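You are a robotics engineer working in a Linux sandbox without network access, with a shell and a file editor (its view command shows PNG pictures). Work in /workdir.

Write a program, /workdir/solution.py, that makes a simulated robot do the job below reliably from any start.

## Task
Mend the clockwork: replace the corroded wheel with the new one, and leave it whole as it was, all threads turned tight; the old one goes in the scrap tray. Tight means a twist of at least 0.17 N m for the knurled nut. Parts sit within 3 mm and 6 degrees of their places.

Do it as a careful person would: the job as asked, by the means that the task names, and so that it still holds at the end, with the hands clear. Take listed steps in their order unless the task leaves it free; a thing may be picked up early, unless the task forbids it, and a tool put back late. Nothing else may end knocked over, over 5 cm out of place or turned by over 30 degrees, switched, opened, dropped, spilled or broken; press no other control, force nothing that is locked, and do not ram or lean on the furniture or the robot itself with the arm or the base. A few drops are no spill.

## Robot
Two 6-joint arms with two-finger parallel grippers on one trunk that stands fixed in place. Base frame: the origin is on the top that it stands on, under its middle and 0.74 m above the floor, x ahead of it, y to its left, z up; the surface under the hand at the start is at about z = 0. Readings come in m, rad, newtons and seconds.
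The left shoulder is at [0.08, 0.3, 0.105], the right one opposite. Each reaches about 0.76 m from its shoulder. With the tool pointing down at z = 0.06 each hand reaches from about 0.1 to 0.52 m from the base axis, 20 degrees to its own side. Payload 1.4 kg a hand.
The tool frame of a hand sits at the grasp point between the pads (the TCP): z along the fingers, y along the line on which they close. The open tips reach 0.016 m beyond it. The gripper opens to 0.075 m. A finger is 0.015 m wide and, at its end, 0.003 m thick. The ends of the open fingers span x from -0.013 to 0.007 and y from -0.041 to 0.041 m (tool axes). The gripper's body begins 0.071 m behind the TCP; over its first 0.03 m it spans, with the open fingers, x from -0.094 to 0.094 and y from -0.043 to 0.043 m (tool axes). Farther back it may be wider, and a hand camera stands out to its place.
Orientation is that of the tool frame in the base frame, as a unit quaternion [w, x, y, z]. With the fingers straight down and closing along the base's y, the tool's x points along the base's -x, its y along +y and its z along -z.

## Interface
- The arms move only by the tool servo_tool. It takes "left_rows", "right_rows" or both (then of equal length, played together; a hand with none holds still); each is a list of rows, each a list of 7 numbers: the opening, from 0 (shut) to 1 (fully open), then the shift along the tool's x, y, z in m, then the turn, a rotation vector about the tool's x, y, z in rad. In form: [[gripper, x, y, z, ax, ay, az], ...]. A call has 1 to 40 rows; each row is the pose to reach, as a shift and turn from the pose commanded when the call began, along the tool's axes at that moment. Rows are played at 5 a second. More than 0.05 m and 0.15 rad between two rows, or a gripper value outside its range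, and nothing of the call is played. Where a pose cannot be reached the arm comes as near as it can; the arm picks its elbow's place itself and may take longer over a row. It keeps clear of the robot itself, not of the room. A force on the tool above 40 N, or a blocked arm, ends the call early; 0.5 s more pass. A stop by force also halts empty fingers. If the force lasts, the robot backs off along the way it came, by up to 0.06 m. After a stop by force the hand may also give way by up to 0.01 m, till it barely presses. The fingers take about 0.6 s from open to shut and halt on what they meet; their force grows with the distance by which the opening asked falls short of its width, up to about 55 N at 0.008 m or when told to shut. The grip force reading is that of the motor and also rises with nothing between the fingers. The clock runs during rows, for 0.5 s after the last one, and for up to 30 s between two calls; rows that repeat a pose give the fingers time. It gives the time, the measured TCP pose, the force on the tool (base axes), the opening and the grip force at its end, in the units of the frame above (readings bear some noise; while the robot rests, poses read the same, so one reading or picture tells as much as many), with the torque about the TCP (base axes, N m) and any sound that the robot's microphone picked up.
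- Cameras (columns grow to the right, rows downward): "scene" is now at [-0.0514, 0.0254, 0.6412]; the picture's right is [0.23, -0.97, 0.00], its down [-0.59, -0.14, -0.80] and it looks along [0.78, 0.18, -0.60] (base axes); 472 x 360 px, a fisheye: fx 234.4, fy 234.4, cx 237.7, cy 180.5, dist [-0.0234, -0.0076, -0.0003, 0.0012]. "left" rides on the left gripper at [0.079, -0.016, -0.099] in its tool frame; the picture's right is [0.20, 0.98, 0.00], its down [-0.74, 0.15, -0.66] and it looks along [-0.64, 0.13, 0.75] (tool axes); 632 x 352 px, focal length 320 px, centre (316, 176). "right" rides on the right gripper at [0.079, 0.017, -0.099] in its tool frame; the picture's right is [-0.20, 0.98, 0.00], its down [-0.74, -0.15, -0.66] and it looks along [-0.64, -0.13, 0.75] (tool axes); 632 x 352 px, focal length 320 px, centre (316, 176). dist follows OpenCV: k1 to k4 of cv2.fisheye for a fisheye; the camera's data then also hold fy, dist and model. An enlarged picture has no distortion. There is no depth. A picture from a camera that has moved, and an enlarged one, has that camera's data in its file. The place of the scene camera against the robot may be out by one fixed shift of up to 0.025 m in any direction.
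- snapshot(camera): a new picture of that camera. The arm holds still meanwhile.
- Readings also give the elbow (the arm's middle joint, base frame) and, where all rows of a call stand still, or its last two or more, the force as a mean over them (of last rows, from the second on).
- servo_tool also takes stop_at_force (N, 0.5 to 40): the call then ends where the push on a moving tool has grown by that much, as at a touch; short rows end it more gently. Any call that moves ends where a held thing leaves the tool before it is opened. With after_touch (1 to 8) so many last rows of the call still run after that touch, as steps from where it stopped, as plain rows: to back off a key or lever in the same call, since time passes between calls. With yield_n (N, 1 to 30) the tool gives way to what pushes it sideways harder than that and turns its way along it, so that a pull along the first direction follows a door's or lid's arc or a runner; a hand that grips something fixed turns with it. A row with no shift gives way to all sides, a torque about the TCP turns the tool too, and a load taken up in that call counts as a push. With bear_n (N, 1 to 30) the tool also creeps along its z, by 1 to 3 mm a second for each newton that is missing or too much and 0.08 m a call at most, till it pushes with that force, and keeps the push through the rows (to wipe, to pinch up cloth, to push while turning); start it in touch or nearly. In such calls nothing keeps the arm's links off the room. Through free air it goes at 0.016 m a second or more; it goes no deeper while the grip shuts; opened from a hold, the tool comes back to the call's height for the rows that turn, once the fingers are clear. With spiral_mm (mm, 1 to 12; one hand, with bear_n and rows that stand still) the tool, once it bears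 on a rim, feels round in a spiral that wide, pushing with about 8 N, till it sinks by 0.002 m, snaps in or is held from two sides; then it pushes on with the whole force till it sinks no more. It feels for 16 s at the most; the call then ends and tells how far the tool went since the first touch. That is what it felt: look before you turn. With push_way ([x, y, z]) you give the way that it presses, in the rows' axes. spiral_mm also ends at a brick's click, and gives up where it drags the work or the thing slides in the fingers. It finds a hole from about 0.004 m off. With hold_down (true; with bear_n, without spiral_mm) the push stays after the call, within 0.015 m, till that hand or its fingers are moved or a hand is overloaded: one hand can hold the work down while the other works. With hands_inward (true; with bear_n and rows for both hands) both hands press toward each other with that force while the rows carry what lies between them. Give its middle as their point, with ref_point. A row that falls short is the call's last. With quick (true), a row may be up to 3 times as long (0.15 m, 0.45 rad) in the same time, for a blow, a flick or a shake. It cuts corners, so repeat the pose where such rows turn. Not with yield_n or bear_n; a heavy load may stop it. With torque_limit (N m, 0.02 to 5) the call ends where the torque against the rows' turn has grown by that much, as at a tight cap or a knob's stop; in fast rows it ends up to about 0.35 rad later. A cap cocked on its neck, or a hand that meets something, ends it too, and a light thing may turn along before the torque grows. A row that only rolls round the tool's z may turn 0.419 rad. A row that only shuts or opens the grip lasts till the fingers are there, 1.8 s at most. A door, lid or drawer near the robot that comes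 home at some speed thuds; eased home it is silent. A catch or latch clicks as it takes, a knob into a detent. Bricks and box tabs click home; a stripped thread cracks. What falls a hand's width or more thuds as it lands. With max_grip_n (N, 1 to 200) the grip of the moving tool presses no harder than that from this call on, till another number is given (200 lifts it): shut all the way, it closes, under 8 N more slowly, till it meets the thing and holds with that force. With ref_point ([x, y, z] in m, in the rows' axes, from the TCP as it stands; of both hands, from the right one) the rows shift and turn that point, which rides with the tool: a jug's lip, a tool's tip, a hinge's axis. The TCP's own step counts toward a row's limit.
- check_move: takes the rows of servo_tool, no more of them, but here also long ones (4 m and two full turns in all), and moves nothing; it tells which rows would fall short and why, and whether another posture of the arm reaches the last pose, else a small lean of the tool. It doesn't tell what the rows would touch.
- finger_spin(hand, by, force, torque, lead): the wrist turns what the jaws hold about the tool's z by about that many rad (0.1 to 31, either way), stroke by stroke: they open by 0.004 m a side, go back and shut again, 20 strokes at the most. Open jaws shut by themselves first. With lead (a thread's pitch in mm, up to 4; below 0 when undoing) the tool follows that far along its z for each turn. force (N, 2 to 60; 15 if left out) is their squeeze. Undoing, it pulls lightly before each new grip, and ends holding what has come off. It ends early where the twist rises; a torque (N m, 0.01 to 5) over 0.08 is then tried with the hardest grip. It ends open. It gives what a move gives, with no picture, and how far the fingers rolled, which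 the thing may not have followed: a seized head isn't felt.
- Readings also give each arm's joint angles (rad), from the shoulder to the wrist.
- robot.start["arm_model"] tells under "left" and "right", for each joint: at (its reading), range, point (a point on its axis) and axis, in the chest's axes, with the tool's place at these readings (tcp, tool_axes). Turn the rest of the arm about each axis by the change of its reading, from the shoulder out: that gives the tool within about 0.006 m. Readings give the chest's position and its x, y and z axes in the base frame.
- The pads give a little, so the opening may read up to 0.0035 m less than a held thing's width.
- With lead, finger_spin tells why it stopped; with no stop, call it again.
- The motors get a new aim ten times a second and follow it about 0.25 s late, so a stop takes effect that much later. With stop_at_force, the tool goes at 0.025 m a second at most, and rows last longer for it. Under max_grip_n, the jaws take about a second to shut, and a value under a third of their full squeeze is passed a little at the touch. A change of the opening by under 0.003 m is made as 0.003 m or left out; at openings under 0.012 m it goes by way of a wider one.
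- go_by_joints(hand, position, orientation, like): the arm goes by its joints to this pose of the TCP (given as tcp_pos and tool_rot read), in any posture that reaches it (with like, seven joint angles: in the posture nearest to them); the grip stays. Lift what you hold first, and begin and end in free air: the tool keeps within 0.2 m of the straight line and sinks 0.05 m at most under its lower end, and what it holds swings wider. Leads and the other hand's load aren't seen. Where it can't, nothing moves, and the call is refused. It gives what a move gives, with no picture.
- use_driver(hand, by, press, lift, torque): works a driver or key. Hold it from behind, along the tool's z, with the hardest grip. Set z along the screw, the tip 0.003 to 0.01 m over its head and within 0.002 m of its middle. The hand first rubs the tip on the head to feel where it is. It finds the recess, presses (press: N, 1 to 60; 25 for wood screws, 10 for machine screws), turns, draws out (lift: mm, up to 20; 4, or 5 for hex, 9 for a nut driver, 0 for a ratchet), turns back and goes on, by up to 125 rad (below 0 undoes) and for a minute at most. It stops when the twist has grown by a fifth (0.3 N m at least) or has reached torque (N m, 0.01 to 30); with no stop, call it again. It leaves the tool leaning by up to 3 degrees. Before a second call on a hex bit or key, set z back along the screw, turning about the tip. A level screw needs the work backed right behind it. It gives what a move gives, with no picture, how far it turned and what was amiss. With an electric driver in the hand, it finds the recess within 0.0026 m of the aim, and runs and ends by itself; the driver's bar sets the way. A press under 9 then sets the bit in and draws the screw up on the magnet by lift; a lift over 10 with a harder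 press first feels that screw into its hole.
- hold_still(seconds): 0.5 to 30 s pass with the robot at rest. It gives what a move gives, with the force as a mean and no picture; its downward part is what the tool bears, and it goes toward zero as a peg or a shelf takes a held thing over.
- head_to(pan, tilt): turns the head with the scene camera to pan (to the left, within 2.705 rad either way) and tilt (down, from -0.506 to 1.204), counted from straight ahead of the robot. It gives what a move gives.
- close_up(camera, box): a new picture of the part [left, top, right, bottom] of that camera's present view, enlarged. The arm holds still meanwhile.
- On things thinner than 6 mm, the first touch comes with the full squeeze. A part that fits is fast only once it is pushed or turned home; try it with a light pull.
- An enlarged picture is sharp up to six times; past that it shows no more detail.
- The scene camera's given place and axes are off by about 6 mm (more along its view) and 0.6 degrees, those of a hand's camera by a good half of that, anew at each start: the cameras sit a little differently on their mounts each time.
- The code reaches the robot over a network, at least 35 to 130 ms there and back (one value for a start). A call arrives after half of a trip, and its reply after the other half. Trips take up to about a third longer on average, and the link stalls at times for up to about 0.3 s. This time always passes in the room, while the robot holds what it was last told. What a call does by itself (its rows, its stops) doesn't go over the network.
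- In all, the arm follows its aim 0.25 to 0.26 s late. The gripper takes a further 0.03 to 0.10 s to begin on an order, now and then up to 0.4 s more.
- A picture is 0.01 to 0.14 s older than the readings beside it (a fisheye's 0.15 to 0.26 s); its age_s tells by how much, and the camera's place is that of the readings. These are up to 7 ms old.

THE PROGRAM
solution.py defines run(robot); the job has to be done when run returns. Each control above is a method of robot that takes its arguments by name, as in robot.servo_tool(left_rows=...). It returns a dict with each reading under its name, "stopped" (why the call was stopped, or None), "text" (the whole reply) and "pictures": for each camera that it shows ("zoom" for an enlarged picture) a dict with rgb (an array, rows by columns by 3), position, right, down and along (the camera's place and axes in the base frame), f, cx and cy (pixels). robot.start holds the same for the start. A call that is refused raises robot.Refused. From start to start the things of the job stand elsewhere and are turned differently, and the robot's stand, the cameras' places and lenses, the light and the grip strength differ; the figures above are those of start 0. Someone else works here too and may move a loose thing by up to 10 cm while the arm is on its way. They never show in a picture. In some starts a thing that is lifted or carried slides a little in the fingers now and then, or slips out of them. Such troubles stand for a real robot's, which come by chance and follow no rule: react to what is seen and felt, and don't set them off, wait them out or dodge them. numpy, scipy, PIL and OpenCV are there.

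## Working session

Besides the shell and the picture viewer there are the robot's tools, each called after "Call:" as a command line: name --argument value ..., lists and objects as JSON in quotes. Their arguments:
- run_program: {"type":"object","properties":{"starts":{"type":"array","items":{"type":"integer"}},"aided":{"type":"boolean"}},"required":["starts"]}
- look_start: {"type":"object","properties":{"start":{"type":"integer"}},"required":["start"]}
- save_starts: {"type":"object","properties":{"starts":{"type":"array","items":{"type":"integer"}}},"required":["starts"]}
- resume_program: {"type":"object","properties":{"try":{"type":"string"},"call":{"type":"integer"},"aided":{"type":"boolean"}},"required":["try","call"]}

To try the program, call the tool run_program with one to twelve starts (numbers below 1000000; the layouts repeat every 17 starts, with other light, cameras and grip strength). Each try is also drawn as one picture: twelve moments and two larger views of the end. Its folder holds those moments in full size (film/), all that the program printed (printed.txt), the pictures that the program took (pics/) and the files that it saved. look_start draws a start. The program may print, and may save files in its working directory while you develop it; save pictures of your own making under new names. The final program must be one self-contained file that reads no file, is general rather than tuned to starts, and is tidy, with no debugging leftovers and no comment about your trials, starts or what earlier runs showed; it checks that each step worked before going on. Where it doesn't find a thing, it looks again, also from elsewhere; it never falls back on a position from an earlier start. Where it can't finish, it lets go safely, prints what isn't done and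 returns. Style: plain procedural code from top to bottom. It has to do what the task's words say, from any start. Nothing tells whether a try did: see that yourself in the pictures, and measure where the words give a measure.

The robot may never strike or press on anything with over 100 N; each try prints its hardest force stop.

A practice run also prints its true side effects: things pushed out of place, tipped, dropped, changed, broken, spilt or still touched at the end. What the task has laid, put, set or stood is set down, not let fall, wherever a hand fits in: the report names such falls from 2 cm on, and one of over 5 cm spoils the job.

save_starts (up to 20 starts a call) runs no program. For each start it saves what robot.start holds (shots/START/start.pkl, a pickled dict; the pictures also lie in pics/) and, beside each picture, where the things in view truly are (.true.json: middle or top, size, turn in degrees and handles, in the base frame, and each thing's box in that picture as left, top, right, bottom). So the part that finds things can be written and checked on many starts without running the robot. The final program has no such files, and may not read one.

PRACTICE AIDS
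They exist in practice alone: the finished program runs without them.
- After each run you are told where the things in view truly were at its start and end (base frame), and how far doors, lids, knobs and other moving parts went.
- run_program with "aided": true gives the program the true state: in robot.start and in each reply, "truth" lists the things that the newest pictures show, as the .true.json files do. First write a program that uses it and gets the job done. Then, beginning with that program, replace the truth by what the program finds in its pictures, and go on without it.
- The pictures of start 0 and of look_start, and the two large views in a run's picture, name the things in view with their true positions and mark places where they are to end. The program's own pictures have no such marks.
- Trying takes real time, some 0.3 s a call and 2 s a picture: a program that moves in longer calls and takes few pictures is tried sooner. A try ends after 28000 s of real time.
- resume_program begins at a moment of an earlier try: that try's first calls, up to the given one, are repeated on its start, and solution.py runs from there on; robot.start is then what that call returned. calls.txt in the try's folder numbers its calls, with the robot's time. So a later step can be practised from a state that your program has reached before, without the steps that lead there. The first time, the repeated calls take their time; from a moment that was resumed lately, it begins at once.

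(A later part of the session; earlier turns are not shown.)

Call:
run_program --starts '[24]'

```text
start 24: the program crashed; ended at 526 s after 515 calls; force stops 0; side effects: none; picture: runs/015_start24/film.png
truly, at the start (base frame, m): movement stand middle [0.23, 0.073, 0.048], turned -108.0 degrees; spring barrel middle [0.253, 0.108, 0.043], turned -108.0 degrees; third wheel middle [0.229, 0.049, 0.059], turned -108.0 degrees; escape wheel middle [0.205, 0.025, 0.066], turned -108.0 degrees; new wheel middle [0.283, -0.309, 0.025], turned -169.0 degrees; dial bridge middle [0.23, 0.073, 0.09], turned -108.0 degrees; knurled nut middle [0.256, 0.157, 0.091], turned -108.0 degrees; knurled nut middle [0.203, -0.011, 0.091], turned -108.0 degrees; corroded wheel middle [0.221, 0.085, 0.052], turned -108.0 degrees; movement scrap top [0.445, 0.28, 0.004], turned -90.0 degrees; scrap tray middle [0.445, 0.28, 0.011], turned -90.0 degrees; peg board middle [0.277, -0.276, 0.012], turned -120.0 degrees; dinner candle middle [0.45, 0.45, 0.038], turned -90.0 degrees; short candle cup middle [0.34, 0.465, 0.018], turned -90.0 degrees; dinner candle middle [0.45, 0.51, 0.038], turned -90.0 degrees; lens board middle [0.35, -0.51, 0.037], turned 0.0 degrees
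truly, at the end (base frame, m): movement stand middle [0.23, 0.073, 0.048], turned -108.0 degrees; spring barrel middle [0.253, 0.108, 0.043], turned -107.0 degrees; third wheel middle [0.229, 0.048, 0.059], turned -107.0 degrees; escape wheel middle [0.205, 0.025, 0.066], turned -85.0 degrees; new wheel middle [0.221, 0.085, 0.052], turned -55.0 degrees; dial bridge middle [0.23, 0.073, 0.09], turned -108.0 degrees; knurled nut middle [0.261, 0.25, 0.007], turned 156.0 degrees; knurled nut middle [0.277, -0.104, 0.007], turned 79.0 degrees; corroded wheel middle [0.445, 0.275, 0.017], turned -57.0 degrees; movement scrap top [0.445, 0.28, 0.004], turned -90.0 degrees; drip pan middle [0.24, 0.461, 0.005], turned -90.0 degrees; eye hood middle [0.249, -0.51, 0.031], turned 0.0 degrees; dividing fin middle [0.24, -0.65, 0.03], turned -90.0 degrees; short candle cup middle [0.34, 0.465, 0.018], turned -90.0 degrees; short candle cup middle [0.34, 0.54, 0.018], turned -90.0 degrees; lens board middle [0.35, -0.51, 0.037], turned 0.0 degrees
second nut: the arm was stopped
second nut: it is not in the fingers
bridge: the stand is not where it was
bridge: it is nowhere to be seen
bridge: it is nowhere to be seen
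bridge: it is nowhere to be seen
bridge: it is nowhere to be seen
Traceback (most recent call last):
  File "solution.py", line 1385, in run
    main(Log(robot))
    ~~~~^^^^^^^^^^^^
  File "solution.py", line 1402, in main
    persist(robot, step, name)
    ~~~~~~~^^^^^^^^^^^^^^^^^^^
  File "solution.py", line 1321, in persist
    raise Mishap(name)
<run_path>.Mishap: bridge
```

```bash
cd /workdir/runs/015_start24; grep -v "turns \| stand \(left\|right\) s 0.[6-9]" trace.txt | cut -c1-170 | sed -n 1,75p
```

```text
[13 9s] v001 head stand  s 0.63 n 919 d [-4.   4.2 10.9] [ -1.3   0.3 179.7]
[14 9s] v002 new wheel  s 0.30 n 248 d [-7.1 -2.6 11.8] [-2.1  1.6 57.6]
[15 9s] v003 new wheel  s 0.28 n 248 d [ 2.   0.6 -1.6] [ 0.8  1.2 83.5]
[16 9s] v004 new wheel  s 0.72 n 247 d [-4.3  3.2  6.8] [ 0.1 -0.2 11.5]
[16 9s] search new wheel [ 0.2893 -0.3048  0.0068  0.0011 -0.0033  0.2005] stand [ 0.2324  0.0782  0.     -0.     -0.     -1.8674] tray [0.452  0.2896]
[16 9s] ===== take_off first nut
[37 90s] pull left stand-frame [-87.2  -1.4 116.1] lag [-1.1  1.7 -3.9] tilt [-0.3  0.2] q6 1.86 F [ 0.2 -0.8 -1.3] M [-0.04  0.01 -0.01] w 0.0235
[38 91s] shut on first nut left stand-frame [-87.2  -1.3 116. ] lag [-1.   1.7 -4. ] tilt [-0.3  0.2] q6 1.86 F [ 0.7 -0.3 -0.4] M [-0.01 -0.02  0.02] w 0.0235
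[40 92s] v009 first nut  s 0.66 n 53 d [1.8 0.  2.3] [ 0.   0.2 -0. ]
[42 95s] v010 first nut  s 0.78 n 53 d [-0.4 -0.   0.6] [ 0.4 -1.   0. ]
[44 98s] down left stand-frame [-179.7  -26.9   16.4] lag [2.3 0.4 4. ] tilt [-0.4 -0.3] q6 0.02 F [ 0.  -1.2  5.5] M [ 0.11 -0.05  0.03] w 0.0235
[45 98s] down left stand-frame [-179.9  -27.    16.2] lag [2.4 0.4 6.8] tilt [-0.4 -0.3] q6 0.02 F [ 1.2 -1.2  9.8] M [0.15 0.01 0.06] w 0.0235
[49 101s] v011 first nut  s 0.88 n 64 d [-1.5 -0.4  1.1] [0.6 0.4 0. ]
[49 101s] set down first nut [ 0.2609  0.2573  0.0008  0.01   -0.0016 -0.2082]
[49 101s] ===== take_off second nut
[53 110s] v012 stand right s 0.59 n 741 d [10.6  7.   0. ] [ 0.8 -1.8 -0.2]
[74 184s] pull right stand-frame [ 88.6   3.2 116.5] lag [ 0.9 -1.4 -3.4] tilt [ 0.2 -0.6] q6 -1.89 F [ 0.8 -1.9 -2.4] M [ 0.03 -0.02 -0.01] w 0.0235
[75 184s] shut on second nut right stand-frame [ 88.5   3.2 116.6] lag [ 0.9 -1.3 -3.3] tilt [ 0.2 -0.6] q6 -1.89 F [ 0.4  0.  -0.8] M [-0.03 -0.04  0.01] w 0.0235
[77 186s] v016 second nut  s 0.84 n 57 d [1.3 0.1 2.2] [-0.1 -0.5 -0. ]
[79 189s] v017 second nut  s 0.70 n 57 d [0.4 0.  0.4] [ 0.2 -0.1  0. ]
[81 192s] STOPPED servo_tool stopped in row 1 (right hand): the held thing left the tool; the commanded pose is now the measured one
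[81 192s] servo_tool stopped in row 1 (right hand): the held thing left the tool; the commanded pose is now the measured one
[81 192s] MISHAP second nut the arm was stopped
[83 194s] MISHAP second nut it is not in the fingers
[93 198s] v018 head stand  s 0.64 n 822 d [ 0.4  1.4 -1.1] [ -1.3   0.4 179.7]
[94 198s] v019 second nut  s 0.80 n 64 d [-2.3  0.8  4.1] [-0.2 -3.3  0. ]
[94 198s] search second nut [ 0.2001 -0.0896  0.0041 -0.0034 -0.0577  0.0008] stand [ 0.2332  0.0784  0.     -0.     -0.     -1.867 ] tray [0.4527 0.2904]
[94 198s] take second nut right [-0.002   0.      0.0195 -0.     -3.1416 -0.    ]
[96 206s] v020 second nut  s 0.89 n 64 d [ 2.1 -2.5  0.3] [-0.2  2.3  0. ]
[98 208s] v021 second nut  s 0.76 n 64 d [-0.6  0.9 -1.4] [0.  1.3 0. ]
[100 209s] v022 second nut  s 0.73 n 64 d [ 0.2  0.2 -1.4] [-0.   0.1  0. ]
[102 211s] v023 second nut  s 0.65 n 64 d [-0.2  0.8 -0.4] [-0.1  0.   0. ]
[104 213s] shut on second nut right stand-frame [172.   16.8  20. ] lag [-1.2 -0.8  1.2] tilt [-0.4 -0.4] q6 0.68 F [-1.2 -1.8 -0.3] M [ 0.   -0.07 -0.05] w 0.0237
[106 214s] v024 second nut  s 0.65 n 58 d [ 0.  -0.3 -0. ] [ 0.  -0.1  0. ]
[109 218s] v025 second nut  s 0.64 n 59 d [ 0.   0.  -0.1] [-0.   0.2  0. ]
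[111 221s] down right stand-frame [157.5  95.9  19.7] lag [1.6 0.2 4.9] tilt [0.2 0.2] q6 -0.02 F [1.3 1.  3.7] M [-0.01  0.02 -0.05] w 0.0237
[112 221s] down right stand-frame [157.2  95.2  19.6] lag [1.  0.6 7.8] tilt [0.3 0.1] q6 -0.02 F [1.6 1.  5.4] M [0.   0.02 0.  ] w 0.0237
[116 224s] v026 second nut  s 0.80 n 64 d [-0.5  0.6  0.3] [-0.2  0.7 -0. ]
[116 224s] set down second nut [ 0.2797 -0.0975  0.0011 -0.0087  0.0066  0.5709]
[116 224s] ===== take_off bridge
[116 224s] take bridge left [-0.002   0.      0.0225  2.2214 -2.2214 -0.    ]
[128 239s] shut on bridge left stand-frame [ -1.   -1.4 104.9] lag [-1.2 -2.4 -3.4] tilt [-0.1  0.1] q6 0.57 F [-0.3  0.3  0.4] M [-0.01  0.03  0.03] w 0.0528
[130 240s] v030 bridge  s 0.77 n 158 d [-0.8  1.2  0.1] [0.3 0.2 0.1]
[133 243s] v031 bridge  s 0.75 n 158 d [-0.5 -0.2  0.1] [-1.5 -0.4 -0.4]
[135 245s] down left stand-frame [ 20.9 150.1  21.4] lag [-1.7 -2.4  2.8] tilt [ 1.1 -0.1] q6 0.51 F [ 0.6 -0.6  2.5] M [0.06 0.01 0.01] w 0.0528
[136 246s] down left stand-frame [ 20.2 150.4  21.3] lag [-1.3 -2.   5.6] tilt [ 1.2 -0.1] q6 0.51 F [ 2.6 -2.5  5. ] M [0.27 0.01 0.03] w 0.0528
[140 249s] v032 bridge  s 0.79 n 175 d [ 0.2 -0.4  0.5] [-1.2  0.   0.1]
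[140 249s] set down bridge [ 0.3736  0.0147 -0.0009 -0.0157  0.0157 -1.796 ]
[140 249s] ===== take_off escape wheel
[140 249s] take escape wheel left [-0.002   0.      0.0295 -0.     -3.1416 -0.    ]
[150 257s] shut on escape wheel left stand-frame [ 54.  -10.8  81.7] lag [-2.  -2.9 -1.9] tilt [ 0.1 -0.3] q6 1.12 F [ 0.6 -1.2 -0.1] M [ 0.02 -0.02  0.01] w 0.0125
[152 259s] v036 escape wheel  s 0.64 n 113 d [-0.1  0.4  0.6] [ 0.1 -0.4 -2.6]
[155 262s] v037 escape wheel  s 0.69 n 112 d [ 0.1 -0.1  0.2] [-0.1 -0.1 -0.5]
[157 265s] down left stand-frame [   1.4 -124.3   29.8] lag [-2.3 -1.4  6. ] tilt [ 0.  -0.6] q6 -0.27 F [-0.5  0.2  7.1] M [ 0.01  0.01 -0.04] w 0.0125
[161 268s] v038 escape wheel  s 0.69 n 175 d [ 0.2 -0.1 -0.2] [-0.1 -0.  61.4]
[161 268s] set down escape wheel [ 0.1137  0.1114  0.0017 -0.0007 -0.0027 -2.6589]
[161 268s] ===== take_off third wheel
[161 268s] take third wheel left [-0.002   0.      0.0295 -0.     -3.1416 -0.    ]
[171 276s] shut on third wheel left stand-frame [22.6  4.2 74.2] lag [-1.2 -4.1 -3.6] tilt [-0.2  0.1] q6 0.04 F [ 1.2 -2.2  0.4] M [0.04 0.06 0.04] w 0.0126
[173 278s] v042 third wheel  s 0.82 n 155 d [ 0.2 -0.7  0.2] [-0.6  0.  -0.4]
[176 282s] v043 third wheel  s 0.81 n 154 d [-0. -0. -0.] [-0.1 -0.   0.1]
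[178 284s] down left stand-frame [-258.9  -54.4   26.7] lag [-1.6 -0.7  2.7] tilt [0.3 0.5] q6 0.03 F [ 0.5 -0.7  5.8] M [0.01 0.04 0.  ] w 0.0126
[179 285s] down left stand-frame [-258.7  -54.4   26.6] lag [-1.6 -1.   5.7] tilt [0.3 0.5] q6 0.03 F [-0.6 -0.3  6.7] M [0.04 0.01 0.03] w 0.0126
[183 288s] v044 third wheel  s 0.80 n 202 d [-0.9 -0.5  0.4] [-0.4  1.4  0.4]
[183 288s] set down third wheel [ 0.2574  0.3426 -0.001   0.0051  0.0245 -0.6933]
[183 288s] ===== throw_out old wheel
[183 288s] take old wheel left [-0.002   0.      0.0295 -0.     -3.1416 -0.    ]
[194 297s] shut on old wheel left stand-frame [-10.5 -13.4  68.2] lag [-2.8 -2.8 -2.4] tilt [-0.1  0. ] q6 0.04 F [-0.2  0.9  0.7] M [-0.01  0.06  0.  ] w 0.0126
[196 299s] v048 old wheel  s 0.69 n 171 d [-0.5  0.3  0.7] [-0.   0.3 90.2]
[199 303s] tray [0.4527 0.2904] [0.4452 0.2884]
[201 304s] v049 old wheel  s 0.71 n 170 d [-0. -0.  0.] [-0.   0.2  0.2]
[203 307s] down left stand-frame [-259.3  140.4   29.8] lag [-0.  -2.9  1.3] tilt [ 0.5 -0. ] q6 0.04 F [ 3.7 -0.2  4. ] M [ 0.06 -0.03  0.02] w 0.0126
[204 307s] down left stand-frame [-259.2  140.5   29.6] lag [-0.1 -3.1  4. ] tilt [ 0.5 -0. ] q6 0.04 F [ 2.8 -0.6  5.4] M [0.1  0.01 0.01] w 0.0126
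[205 308s] down left stand-frame [-259.6  140.1   29.5] lag [-0.3 -2.8  7. ] tilt [ 1.1 -0. ] q6 0.03 F [ 2.7 -0.4  5.7] M [0.07 0.07 0.02] w 0.0126
[209 311s] v050 old wheel  s 0.83 n 223 d [-1.5 -0.5  0.4] [ 1.3  0.6 -0.4]
```

```bash
cd /workdir/runs/015_start24; grep -v "turns " trace.txt | awk '/put_back new/{f=1} f' | cut -c1-150 | sed -n 1,150p
```

```text
[209 311s] ===== put_back new wheel
[209 311s] take new wheel right [-0.002   0.      0.0295 -0.     -3.1416 -0.    ]
[213 318s] v051 new wheel  s 0.79 n 251 d [-0.3  2.1  4.1] [-0.5  1.5  0.4]
[215 319s] v052 new wheel  s 0.78 n 247 d [ 1.3  0.2 -0.3] [-0.1 -0.1  0.2]
[217 320s] v053 new wheel  s 0.77 n 232 d [ 0.2 -0.3 -0.2] [-0.1 -0.  -0.1]
[219 322s] v054 new wheel  s 0.77 n 210 d [ 0.7  0.7 -0.2] [ 0.  -0.1  0.3]
[222 325s] shut on new wheel right stand-frame [346.8 163.6  39.2] lag [-2.4  0.   0.3] tilt [-1.  -0.8] q6 -0.01 F [-2.8  0.1 -0.5] M [-0.02 -0.01  0
[224 326s] v055 new wheel  s 0.78 n 173 d [-0.2  0.4  0.3] [ 0.2  0.1 -0.5]
[227 330s] v056 new wheel  s 0.80 n 174 d [-0.1 -0.   0.1] [-0.1  0.1 -0. ]
[228 330s] v057 stand right s 0.63 n 325 d [ 2.8 -1.5  1.8] [-0.4  0.  -0.1]
[230 332s] v058 new wheel  s 0.74 n 173 d [ 0.1 -0.  -0.1] [ 0.  -0.  -0.1]
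[231 332s] v059 stand right s 0.65 n 267 d [-0.1 -1.5 -0.5] [-0.  -0.   0.1]
[231 332s] thread new wheel above 10.5 off 1.9 [-1.9 -0. ] [-0.  0. -0.] lag [ 0.4  0.3 -0.9]
[236 336s] v060 new wheel  s 0.76 n 173 d [ 0. -0. -0.] [-0.  -0.1  0.2]
[237 336s] v061 stand right s 0.63 n 270 d [0.  0.2 0.4] [0.  0.1 0. ]
[237 336s] thread new wheel above 6.2 off 0.5 [ 0.1 -0.5] [-0.  0.  0.] lag [0.8 0.9 0.2]
[242 340s] v062 new wheel  s 0.76 n 173 d [ 0.  -0.  -0.1] [ 0. -0. -0.]
[243 340s] v063 stand right s 0.67 n 281 d [-0.   0.2  0. ] [-0.  0.  0.]
[243 340s] thread new wheel above 0.3 off 0.4 [0.4 0.2] [ 0. -0.  0.] lag [-1.2 -0.4 -1.3]
[245 341s] v064 new wheel  s 0.78 n 173 d [ 0. -0.  0.] [-0. -0. -0.]
[246 341s] v065 stand right s 0.68 n 281 d [-0.3  0.3  0.3] [-0.   0.1 -0. ]
[246 341s] thread new wheel above -3.3 off 0.5 [-0.5 -0.1] [0. 0. 0.] lag [-0.3 -0.1 -0.7]
[248 343s] v066 new wheel  s 0.73 n 173 d [-0.1  0.   0.1] [0.1 0.  0. ]
[249 343s] v067 stand right s 0.69 n 290 d [-0.3 -0.5 -0.6] [-0. -0. -0.]
[249 343s] pressed right stand-frame [ -7.4 -10.2  68. ] lag [-0.5  0.3  5.6] tilt [0.4 0.3] q6 -0.74 F [0.7 3.5 4.8] M [-0.02  0.04  0.01] w 0.0126
[253 346s] v068 stand right s 0.60 n 359 d [ 0.7  0.9 -0.1] [ 0.  -0.2 -0.1]
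[254 346s] v069 new wheel  s 0.74 n 233 d [0.3 1.  0.1] [0.3 0.4 0.2]
[254 346s] seated new wheel [ 0.3 -0.3  0.5] [-0.3 -0.3]
[254 346s] ===== put_back third wheel
[254 346s] take third wheel left [-0.002   0.      0.0295 -0.     -3.1416 -0.    ]
[258 355s] v070 third wheel  s 0.75 n 234 d [-1.6 -0.   0.8] [-0.   0.3  0.4]
[260 356s] v071 third wheel  s 0.86 n 227 d [ 1.6 -0.5 -0.8] [-0.1 -0.2 -0.3]
[262 358s] v072 third wheel  s 0.83 n 205 d [-0.1  0.2 -0.2] [ 0.1 -0.1  0.1]
[264 359s] v073 third wheel  s 0.81 n 183 d [ 0.5 -0.3  0.3] [-0.2 -0.3  0.1]
[267 362s] shut on third wheel left stand-frame [-258.3  -55.7   28. ] lag [-1.1 -2.5 -2.7] tilt [-1.3  0.7] q6 0.03 F [-0.4  0.   0.8] M [ 0.03 -0.01
[269 363s] v074 third wheel  s 0.81 n 154 d [-0.5  0.9  0.2] [ 0.2  0.2 -0. ]
[272 367s] v075 third wheel  s 0.78 n 155 d [-0. -0.  0.] [ 0.1  0.  -0. ]
[273 367s] v076 stand left s 0.63 n 480 d [-0.5  0.2  0.5] [-0.1  0.2  0.1]
[275 368s] v077 third wheel  s 0.72 n 155 d [ 0.1  0.1 -0.1] [-0.  -0.  -0.1]
[276 368s] v078 stand left s 0.68 n 505 d [0.1 0.2 0.2] [ 0.2 -0.1  0. ]
[276 368s] thread third wheel above 9.2 off 5.3 [2.4 4.7] [ 0. -0.  0.] lag [-2.4 -4.6 -1.4]
[281 372s] v079 third wheel  s 0.74 n 155 d [ 0.  0. -0.] [-0.  0. -0.]
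[282 372s] v080 stand left s 0.67 n 503 d [ 0.1 -0.  -0. ] [-0.  -0.   0.1]
[282 372s] thread third wheel above 4.2 off 0.7 [-0.5  0.4] [-0. -0.  0.] lag [-3.  -2.8 -2.2]
[284 373s] v081 third wheel  s 0.76 n 155 d [-0.  0. -0.] [-0.  0.  0.]
[285 373s] v082 stand left s 0.68 n 500 d [-0.5  0.4 -0.2] [0.  0.  0.1]
[285 373s] thread third wheel above 1.7 off 1.1 [-0.5  0.9] [ 0. -0.  0.] lag [-2.2 -3.  -1.1]
[288 375s] v083 third wheel  s 0.74 n 155 d [-0. -0.  0.] [-0. -0.  0.]
[289 375s] v084 stand left s 0.66 n 502 d [ 0.1 -0.5  0.1] [-0. -0. -0.]
[289 375s] thread third wheel above -0.3 off 0.6 [-0.5 -0.3] [-0. -0.  0.] lag [-2.4 -1.6 -3.3]
[291 376s] v085 third wheel  s 0.75 n 155 d [-0. -0.  0.] [-0.   0.  -0.1]
[292 376s] v086 stand left s 0.68 n 499 d [ 0.5  0.2 -0.1] [ 0.  -0.1 -0. ]
[292 376s] thread third wheel above -0.5 off 0.9 [-0.7  0.6] [-0. -0.  0.] lag [-1.8 -2.5  0.2]
[294 378s] v087 third wheel  s 0.74 n 155 d [ 0.  0. -0.] [-0. -0.  0.]
[295 378s] v088 stand left s 0.67 n 503 d [0. 0. 0.] [ 0.  0. -0.]
[295 378s] thread third wheel above -0.9 off 0.2 [-0.1  0.2] [-0. -0.  0.] lag [-1.9 -2.6 -0.3]
[297 379s] v089 third wheel  s 0.71 n 155 d [-0. -0.  0.] [-0.  0.  0.]
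[298 379s] v090 stand left s 0.69 n 502 d [-0.4  0.   0.1] [ 0.   0.1 -0. ]
[298 379s] thread third wheel above -6.8 off 0.2 [-0.   0.2] [ 0. -0.  0.] lag [-1.9 -2.3 -2.3]
[300 381s] v091 third wheel  s 0.73 n 155 d [ 0.  0. -0.] [ 0.1  0.  -0. ]
[301 381s] v092 stand left s 0.69 n 510 d [ 0.2  0.  -0.3] [ 0. -0.  0.]
[301 381s] pressed left stand-frame [21.9  3.6 74.9] lag [-2.3 -2.4  5.7] tilt [-0.1 -0.2] q6 0.04 F [ 1.9 -2.   7.1] M [0.08 0.04 0.04] w 0.0128
[305 384s] v093 stand left s 0.63 n 577 d [ 0.3 -0.7  0.5] [-0.   0.  -0.1]
[306 384s] v094 third wheel  s 0.70 n 205 d [-0.4  0.3 -0.3] [-0.5  0.5  0.4]
[306 384s] seated third wheel [ 0.1  0.4 -0.1] [0.1 0.2]
[306 384s] ===== put_back escape wheel
[306 384s] take escape wheel left [-0.002   0.      0.0295 -0.     -3.1416 -0.    ]
[309 387s] v095 escape wheel  s 0.89 n 193 d [-2.1  0.7 -0.1] [0.  0.1 0.3]
[311 389s] v096 escape wheel  s 0.80 n 186 d [ 0.1 -0.2 -0.4] [ 0.1 -0.2  0.2]
[313 390s] v097 escape wheel  s 0.69 n 180 d [ 0.9 -0.2 -0.1] [-0.2  0.2 59.8]
[315 392s] v098 escape wheel  s 0.63 n 165 d [ 0.3 -0.7 -0.5] [ 0.1 -0.1 -0.1]
[317 394s] shut on escape wheel left stand-frame [   1.8 -124.1   29.4] lag [-2.3 -1.9 -1.1] tilt [-0.2 -0.2] q6 -0.28 F [-0.5 -0.8  0.6] M [ 0.01 -0.
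[319 396s] v099 escape wheel  s 0.60 n 116 d [-0.5 -0.2  0.7] [-0.2  0.2 59.4]
[322 400s] v100 escape wheel  s 0.64 n 119 d [-0.2  0.3  0.3] [ 0.1  0.  -0.1]
[323 400s] v101 stand left s 0.72 n 412 d [-1.6  0.4 -0.9] [0.1 0.2 0.3]
[325 402s] v102 escape wheel  s 0.71 n 118 d [ 0.  -0.  -0.1] [0.1 0.1 0.1]
[326 402s] v103 stand left s 0.72 n 418 d [ 0.  -0.1 -0.2] [-0. -0. -0.]
[326 402s] thread escape wheel above 9.5 off 3.4 [1.3 3.2] [0. 0. 0.] lag [-1.5 -3.1 -1.5]
[330 405s] v104 escape wheel  s 0.72 n 117 d [ 0. -0.  0.] [-0.1 -0.1 60. ]
[331 405s] v105 stand left s 0.72 n 421 d [ 0.1 -0.2  0. ] [-0. -0. -0.]
[331 405s] thread escape wheel above 3.1 off 0.5 [-0.4 -0.3] [-0.  0. -0.] lag [-2.8 -0.9 -3.4]
[333 407s] v106 escape wheel  s 0.70 n 117 d [0. 0. 0.] [ 0.  -0.  -0.2]
[334 407s] v107 stand left s 0.72 n 417 d [0.1 0.2 0.1] [ 0. -0.  0.]
[334 407s] thread escape wheel above 0.2 off 0.8 [-0.8  0.3] [-0. -0. -0.] lag [-1.9 -1.  -2.3]
[336 408s] v108 escape wheel  s 0.70 n 117 d [-0.  0.  0.] [ 0.1  0.  60. ]
[337 408s] v109 stand left s 0.72 n 417 d [ 0.1 -0.1  0. ] [-0. -0. -0.]
[337 408s] thread escape wheel above 0.2 off 0.8 [-0.7  0.3] [-0.  0. -0.] lag [-1.6 -1.2 -2.3]
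[339 409s] v110 escape wheel  s 0.70 n 118 d [0.1 0.  0.1] [-0.  -0.1 59.8]
[340 409s] v111 stand left s 0.72 n 417 d [ 0. -0.  0.] [-0. -0. -0.]
[340 409s] thread escape wheel above 0.3 off 0.8 [-0.6  0.4] [-0.  0. -0.] lag [-1.  -1.3 -2.4]
[342 411s] v112 escape wheel  s 0.70 n 117 d [0. 0. 0.] [-0.  -0.   0.1]
[343 411s] v113 stand left s 0.71 n 415 d [ 0.3 -0.5  0. ] [-0.  -0.  -0.1]
[343 411s] thread escape wheel above 0.3 off 0.8 [-0.7  0.5] [-0. -0. -0.] lag [-1.1 -1.7 -2.5]
[345 412s] v114 escape wheel  s 0.68 n 117 d [-0. -0. -0.] [-0.  0. -0.]
[346 412s] v115 stand left s 0.71 n 416 d [ 0. -0.  0.] [-0.  0. -0.]
[346 412s] thread escape wheel above 0.3 off 0.9 [-0.7  0.5] [-0. -0. -0.] lag [-0.6 -1.9 -2.5]
[348 413s] v116 escape wheel  s 0.71 n 117 d [-0.  0. -0.] [-0.  0.  0.]
[349 413s] v117 stand left s 0.65 n 415 d [ 0.1 -0.1  0. ] [-0.  0. -0.]
[349 413s] thread escape wheel above 0.2 off 0.8 [-0.6  0.6] [-0. -0. -0.] lag [-0.4 -2.3 -2.6]
[351 414s] v118 escape wheel  s 0.71 n 118 d [-0.  -0.  -0.1] [-0.  0. -0.]
[352 414s] v119 stand left s 0.70 n 416 d [ 0.2 -0.1 -0. ] [ 0. -0. -0.]
[352 414s] thread escape wheel above 0.3 off 0.5 [-0.2  0.4] [-0.  0. -0.] lag [-0.5 -2.6 -2.6]
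[354 416s] v120 escape wheel  s 0.69 n 117 d [-0.  0. -0.] [0.1 0.1 0.1]
[355 416s] v121 stand left s 0.72 n 409 d [-0.1  0.1  0.1] [0. 0. 0.]
[355 416s] thread escape wheel above -3.7 off 0.2 [-0.  -0.2] [-0.  0. -0.] lag [-0.4 -2.1 -2.6]
[357 418s] v122 escape wheel  s 0.62 n 117 d [-0.1  0.  -0. ] [-0.1  0.2  0.1]
[358 418s] v123 stand left s 0.70 n 362 d [ 0.3  0.  -0.4] [ 0.  -0.1 -0. ]
[358 418s] pressed left stand-frame [ 53.7 -10.4  82. ] lag [-1.2 -2.1  6.8] tilt [ 0.5 -0.3] q6 1.51 F [ 0.9 -0.7  6.2] M [0.15 0.   0.02] w 0.0125
[362 422s] v124 stand left s 0.62 n 525 d [-0.6  0.4  0.7] [0.1 0.1 0. ]
[363 422s] v125 escape wheel  s 0.64 n 175 d [ 0.7 -0.1 -0.7] [-0.9  0.4  0.5]
[363 422s] seated escape wheel [ 0.6 -0.3  0.5] [-0.1  0.6]
[363 422s] ===== put_back bridge
[363 422s] take bridge left [-0.002   0.      0.0225  2.2214 -2.2214 -0.    ]
[366 425s] v126 bridge  s 0.86 n 128 d [-0.8  0.8  0.6] [-0.5 -0.8 -0.1]
[368 427s] v127 bridge  s 0.82 n 182 d [-1.1  0.2 -1.4] [0.  0.7 0.2]
[370 428s] v128 bridge  s 0.79 n 176 d [ 1.3 -1.  -0.6] [ 0.2  0.1 -0.1]
[372 430s] v129 bridge  s 0.74 n 172 d [ 0.2 -0.4 -0. ] [ 0.1  0.  -0. ]
[376 434s] shut on bridge left stand-frame [ 19.7 151.9  19.1] lag [-1.8 -3.2 -3.6] tilt [-1.4  0.1] q6 0.49 F [ 1.6 -0.8  0.7] M [0.03 0.03 0.01] w 0
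[378 435s] v130 bridge  s 0.82 n 157 d [-0.3  1.2  0.6] [ 0.5 -0.1  0. ]
[381 438s] v131 bridge  s 0.78 n 157 d [ 0.4  0.2 -0.1] [0.9 0.3 0.3]
[381 438s] v132 stand left s 0.58 n 694 d [-0.2  0.6  0.3] [-0.   0.1  0.1]
[383 439s] v133 bridge  s 0.80 n 157 d [ 0.  0. -0.] [0. 0. 0.]
[383 439s] v134 stand left s 0.59 n 635 d [-0.2  0.4 -0.4] [-0.  -0.   0.1]
[383 439s] thread bridge above 9.7 off 2.7 [-1.3  2.2] [0.  0.  0.1] lag [ 1.7 -2.  -1.6]
[388 443s] v135 bridge  s 0.82 n 157 d [ 0.  0. -0.] [-0.  0.  0.]
[388 443s] v136 stand left s 0.59 n 575 d [ 0.6 -1.3  0.1] [-0.1  0.1 -0.2]
[388 443s] thread bridge above 3.3 off 2.0 [-1.1  1.4] [-0.   0.  -0.2] lag [ 0.1 -1.8 -3.2]
[393 446s] v137 bridge  s 0.81 n 157 d [0.1 0.  0. ] [-0.1  0.   0. ]
[393 446s] v138 stand left s 0.56 n 514 d [-0.5  0.6  0.1] [ 0.  -0.   0.2]
[393 446s] thread bridge above 1.6 off 1.4 [1.2 0.3] [-0.  -0.   0.2] lag [-1.5 -2.4 -5. ]
[398 450s] v139 bridge  s 0.81 n 158 d [-0. -0.  0.] [ 0. -0. -0.]
[398 450s] v140 stand left s 0.59 n 556 d [-0.1  0.2  0.2] [ 0. -0.  0.]
[398 450s] thread bridge above 2.7 off 0.9 [-0.5 -0.5] [-0.  -0.  -0.1] lag [-0.5 -2.1 -4.4]
[400 451s] v141 bridge  s 0.82 n 158 d [-0.  0. -0.] [ 0. -0. -0.]
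[400 451s] v142 stand left s 0.59 n 557 d [ 0.7 -0.7 -0.3] [-0.1  0.  -0.2]
[400 451s] thread bridge above 3.2 off 1.0 [-0.8 -0.4] [ 0.   0.  -0.1] lag [-0.9 -2.  -4.3]
[405 454s] v143 bridge  s 0.81 n 158 d [ 0. -0.  0.] [-0.  0.  0.]
[405 454s] v144 stand left s 0.57 n 547 d [ 0.5  0.  -0.1] [ 0. -0.  0.]
[405 454s] thread bridge above 3.7 off 0.6 [0.5 0.3] [0. 0. 0.] lag [-1.1 -3.  -4.1]
[407 456s] v145 bridge  s 0.81 n 157 d [0.1 0.  0. ] [-0.  0.  0.]
[407 456s] v146 stand left s 0.55 n 523 d [-0.5  0.4  0. ] [0.  0.  0.1]
[407 456s] thread bridge above 0.7 off 0.8 [0.7 0.4] [-0.   0.   0.1] lag [-1.2 -2.7 -3.2]
[409 456s] v147 bridge  s 0.81 n 157 d [-0.1 -0.  -0. ] [ 0.1 -0.1 -0.1]
[409 456s] v148 stand left s 0.56 n 510 d [-0.3  0.4  0.1] [ 0.  -0.   0.1]
[409 456s] thread bridge above -0.2 off 1.0 [0.9 0.3] [-0.   0.   0.1] lag [-1.7 -2.6 -4.1]
[411 458s] v149 bridge  s 0.80 n 157 d [ 0. -0.  0.] [-0.  0.  0.]
[411 458s] v150 stand left s 0.56 n 512 d [-0.4  0.1 -0.1] [-0.   0.   0.1]
[411 458s] thread bridge above 0.0 off 1.1 [0.9 0.4] [-0.   0.   0.1] lag [-2.3 -2.4 -4.2]
[413 459s] v151 bridge  s 0.80 n 158 d [ 0.  0. -0.] [-0.  0.  0.]
[413 459s] v152 stand left s 0.54 n 549 d [-0.2 -0.2 -0.1] [-0.  0.  0.]
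```

```bash
cd /workdir/runs/015_start24; tail -n 48 trace.txt | cut -c1-150; cd ../../dev; R=../runs/015_start24; ls $R/v1[5-9]*.jpg | tr '\n' ' ' | sed 's#../runs/015_start24/##g'
```

```text
[411 458s] v149 bridge  s 0.80 n 157 d [ 0. -0.  0.] [-0.  0.  0.]
[411 458s] v150 stand left s 0.56 n 512 d [-0.4  0.1 -0.1] [-0.   0.   0.1]
[411 458s] thread bridge above 0.0 off 1.1 [0.9 0.4] [-0.   0.   0.1] lag [-2.3 -2.4 -4.2]
[413 459s] v151 bridge  s 0.80 n 158 d [ 0.  0. -0.] [-0.  0.  0.]
[413 459s] v152 stand left s 0.54 n 549 d [-0.2 -0.2 -0.1] [-0.  0.  0.]
[413 459s] thread bridge above 0.2 off 1.1 [-0.6  0.6] [0.  0.  0.2] lag [-1.7 -2.4 -4.2]
[415 460s] v153 bridge  s 0.81 n 157 d [-0.  0. -0.] [ 0.1 -0.  -0. ]
[415 460s] v154 stand left s 0.56 n 534 d [ 0.3 -0.2 -0. ] [-0. -0. -0.]
[415 460s] thread bridge above 0.4 off 0.7 [-0.4  0.4] [ 0.   0.  -0.1] lag [-1.9 -2.8 -4.1]
[417 461s] v155 bridge  s 0.80 n 157 d [-0. -0.  0.] [-0. -0. -0.]
[417 461s] v156 stand left s 0.56 n 534 d [ 0.1 -0.   0. ] [ 0. -0. -0.]
[417 461s] thread bridge above 0.4 off 0.5 [-0.1  0.5] [ 0.  0. -0.] lag [-2.  -3.  -4.3]
[419 462s] v157 bridge  s 0.81 n 157 d [-0. -0.  0.] [-0. -0. -0.]
[419 462s] v158 stand left s 0.59 n 497 d [-0.1  0.3  0.3] [ 0.1 -0.  -0. ]
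[419 462s] thread bridge above -3.2 off 0.6 [0.4 0.4] [ 0.  0. -0.] lag [-2.2 -3.  -3.8]
[421 464s] v159 bridge  s 0.72 n 157 d [-0.1 -0.1  0.1] [ 0.2 -0.  -0.1]
[421 464s] v160 stand left s 0.60 n 432 d [ 0.6  0.2 -0.5] [ 0.  -0.1 -0. ]
[421 464s] pressed left stand-frame [  0.1  -2.2 103. ] lag [-2.1 -3.1  5.5] tilt [-0.6 -0.4] q6 0.56 F [ 2.2 -3.1  6.8] M [ 0.59 -0.07 -0.08] w 0.052
[425 467s] v161 stand left s 0.32 n 952 d [-0.8 -0.3  0.2] [ 0.1 -0.  -0. ]
[425 467s] MISHAP bridge the stand is not where it was
[436 475s] v162 head stand  s 0.41 n 1079 d [ 0.5  1.3 -0.2] [ -1.6   0.3 179.8]
[437 475s] v163 head stand  s 0.15 n 1055 d [ 8.  -6.9  8.8] [ 0.   0.1 -1.3]
[438 475s] v164 head stand  s 0.21 n 1076 d [-11.7  -2.   -5.8] [  0.6   1.4 179.2]
[447 482s] v165 head stand  s 0.41 n 1077 d [ 0.5  1.3 -0.2] [ -1.6   0.3 179.8]
[448 482s] v166 head stand  s 0.16 n 1057 d [ 3.8 -8.1  2.9] [-0.9  0.8 -0.4]
[449 482s] v167 head stand  s 0.20 n 1076 d [  7.  -16.9 -45.9] [ -0.3   0.4 179.4]
[449 482s] MISHAP bridge it is nowhere to be seen
[458 489s] v168 head stand  s 0.41 n 1079 d [ 0.5  1.3 -0.2] [ -1.5   0.3 179.8]
[459 489s] v169 head stand  s 0.17 n 1056 d [10.6 -0.  12.2] [ 0.2 -0.4 -1. ]
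[460 489s] v170 head stand  s 0.21 n 1079 d [-14.3   8.2  -0.3] [  0.3   2.5 179. ]
[469 495s] v171 head stand  s 0.41 n 1079 d [ 0.5  1.4 -0.1] [ -1.5   0.3 179.8]
[470 495s] v172 head stand  s 0.16 n 1055 d [10.4 -7.2 11.8] [ 0.1 -0.3 -1. ]
[471 495s] v173 head stand  s 0.21 n 1076 d [  8.3 -18.4 -48.6] [ -0.8   1.5 179.5]
[471 495s] MISHAP bridge it is nowhere to be seen
[480 502s] v174 head stand  s 0.41 n 1079 d [ 0.5  1.3 -0.2] [ -1.5   0.3 179.8]
[481 502s] v175 head stand  s 0.17 n 1056 d [ 4.1 -0.9  3.5] [-0.6  0.7 -0.4]
[482 502s] v176 head stand  s 0.21 n 1076 d [-11.7  -2.1  -5.9] [  0.7   1.3 179.1]
[491 509s] v177 head stand  s 0.41 n 1079 d [ 0.5  1.4 -0.2] [ -1.5   0.3 179.8]
[492 509s] v178 head stand  s 0.17 n 1055 d [ 5.7 -1.3  5.7] [-0.6  0.5 -0.3]
[493 509s] v179 head stand  s 0.21 n 1076 d [  8.3 -18.5 -48.9] [ -0.9   1.4 179.5]
[493 509s] MISHAP bridge it is nowhere to be seen
[502 515s] v180 head stand  s 0.41 n 1079 d [ 0.5  1.3 -0.2] [ -1.5   0.3 179.8]
[503 515s] v181 head stand  s 0.15 n 1054 d [11.1 -7.5 12.8] [ 0.  -0.5 -1.1]
[504 515s] v182 head stand  s 0.21 n 1076 d [-11.7  -2.1  -6.1] [  0.6   1.4 179.1]
[513 522s] v183 head stand  s 0.41 n 1079 d [ 0.5  1.4 -0.1] [ -1.5   0.3 179.8]
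[514 522s] v184 head stand  s 0.17 n 1056 d [ 3.5 -0.7  2.8] [-0.6  0.9 -0.4]
[515 522s] v185 head stand  s 0.19 n 1075 d [ 10.4 -16.1 -44.1] [  0.3  -0.2 179.2]
[515 522s] MISHAP bridge it is nowhere to be seen
v150.jpg v151.jpg v152.jpg v153.jpg v154.jpg v155.jpg v156.jpg v157.jpg v158.jpg v159.jpg v160.jpg v161.jpg v162.jpg v163.jpg v164.jpg v165.jpg v166.jpg v167.jpg v168.jpg v169.jpg v170.jpg v171.jpg v172.jpg v173.jpg v174.jpg v175.jpg v176.jpg v177.jpg v178.jpg v179.jpg v180.jpg v181.jpg v182.jpg v183.jpg v184.jpg v185.jpg 
```

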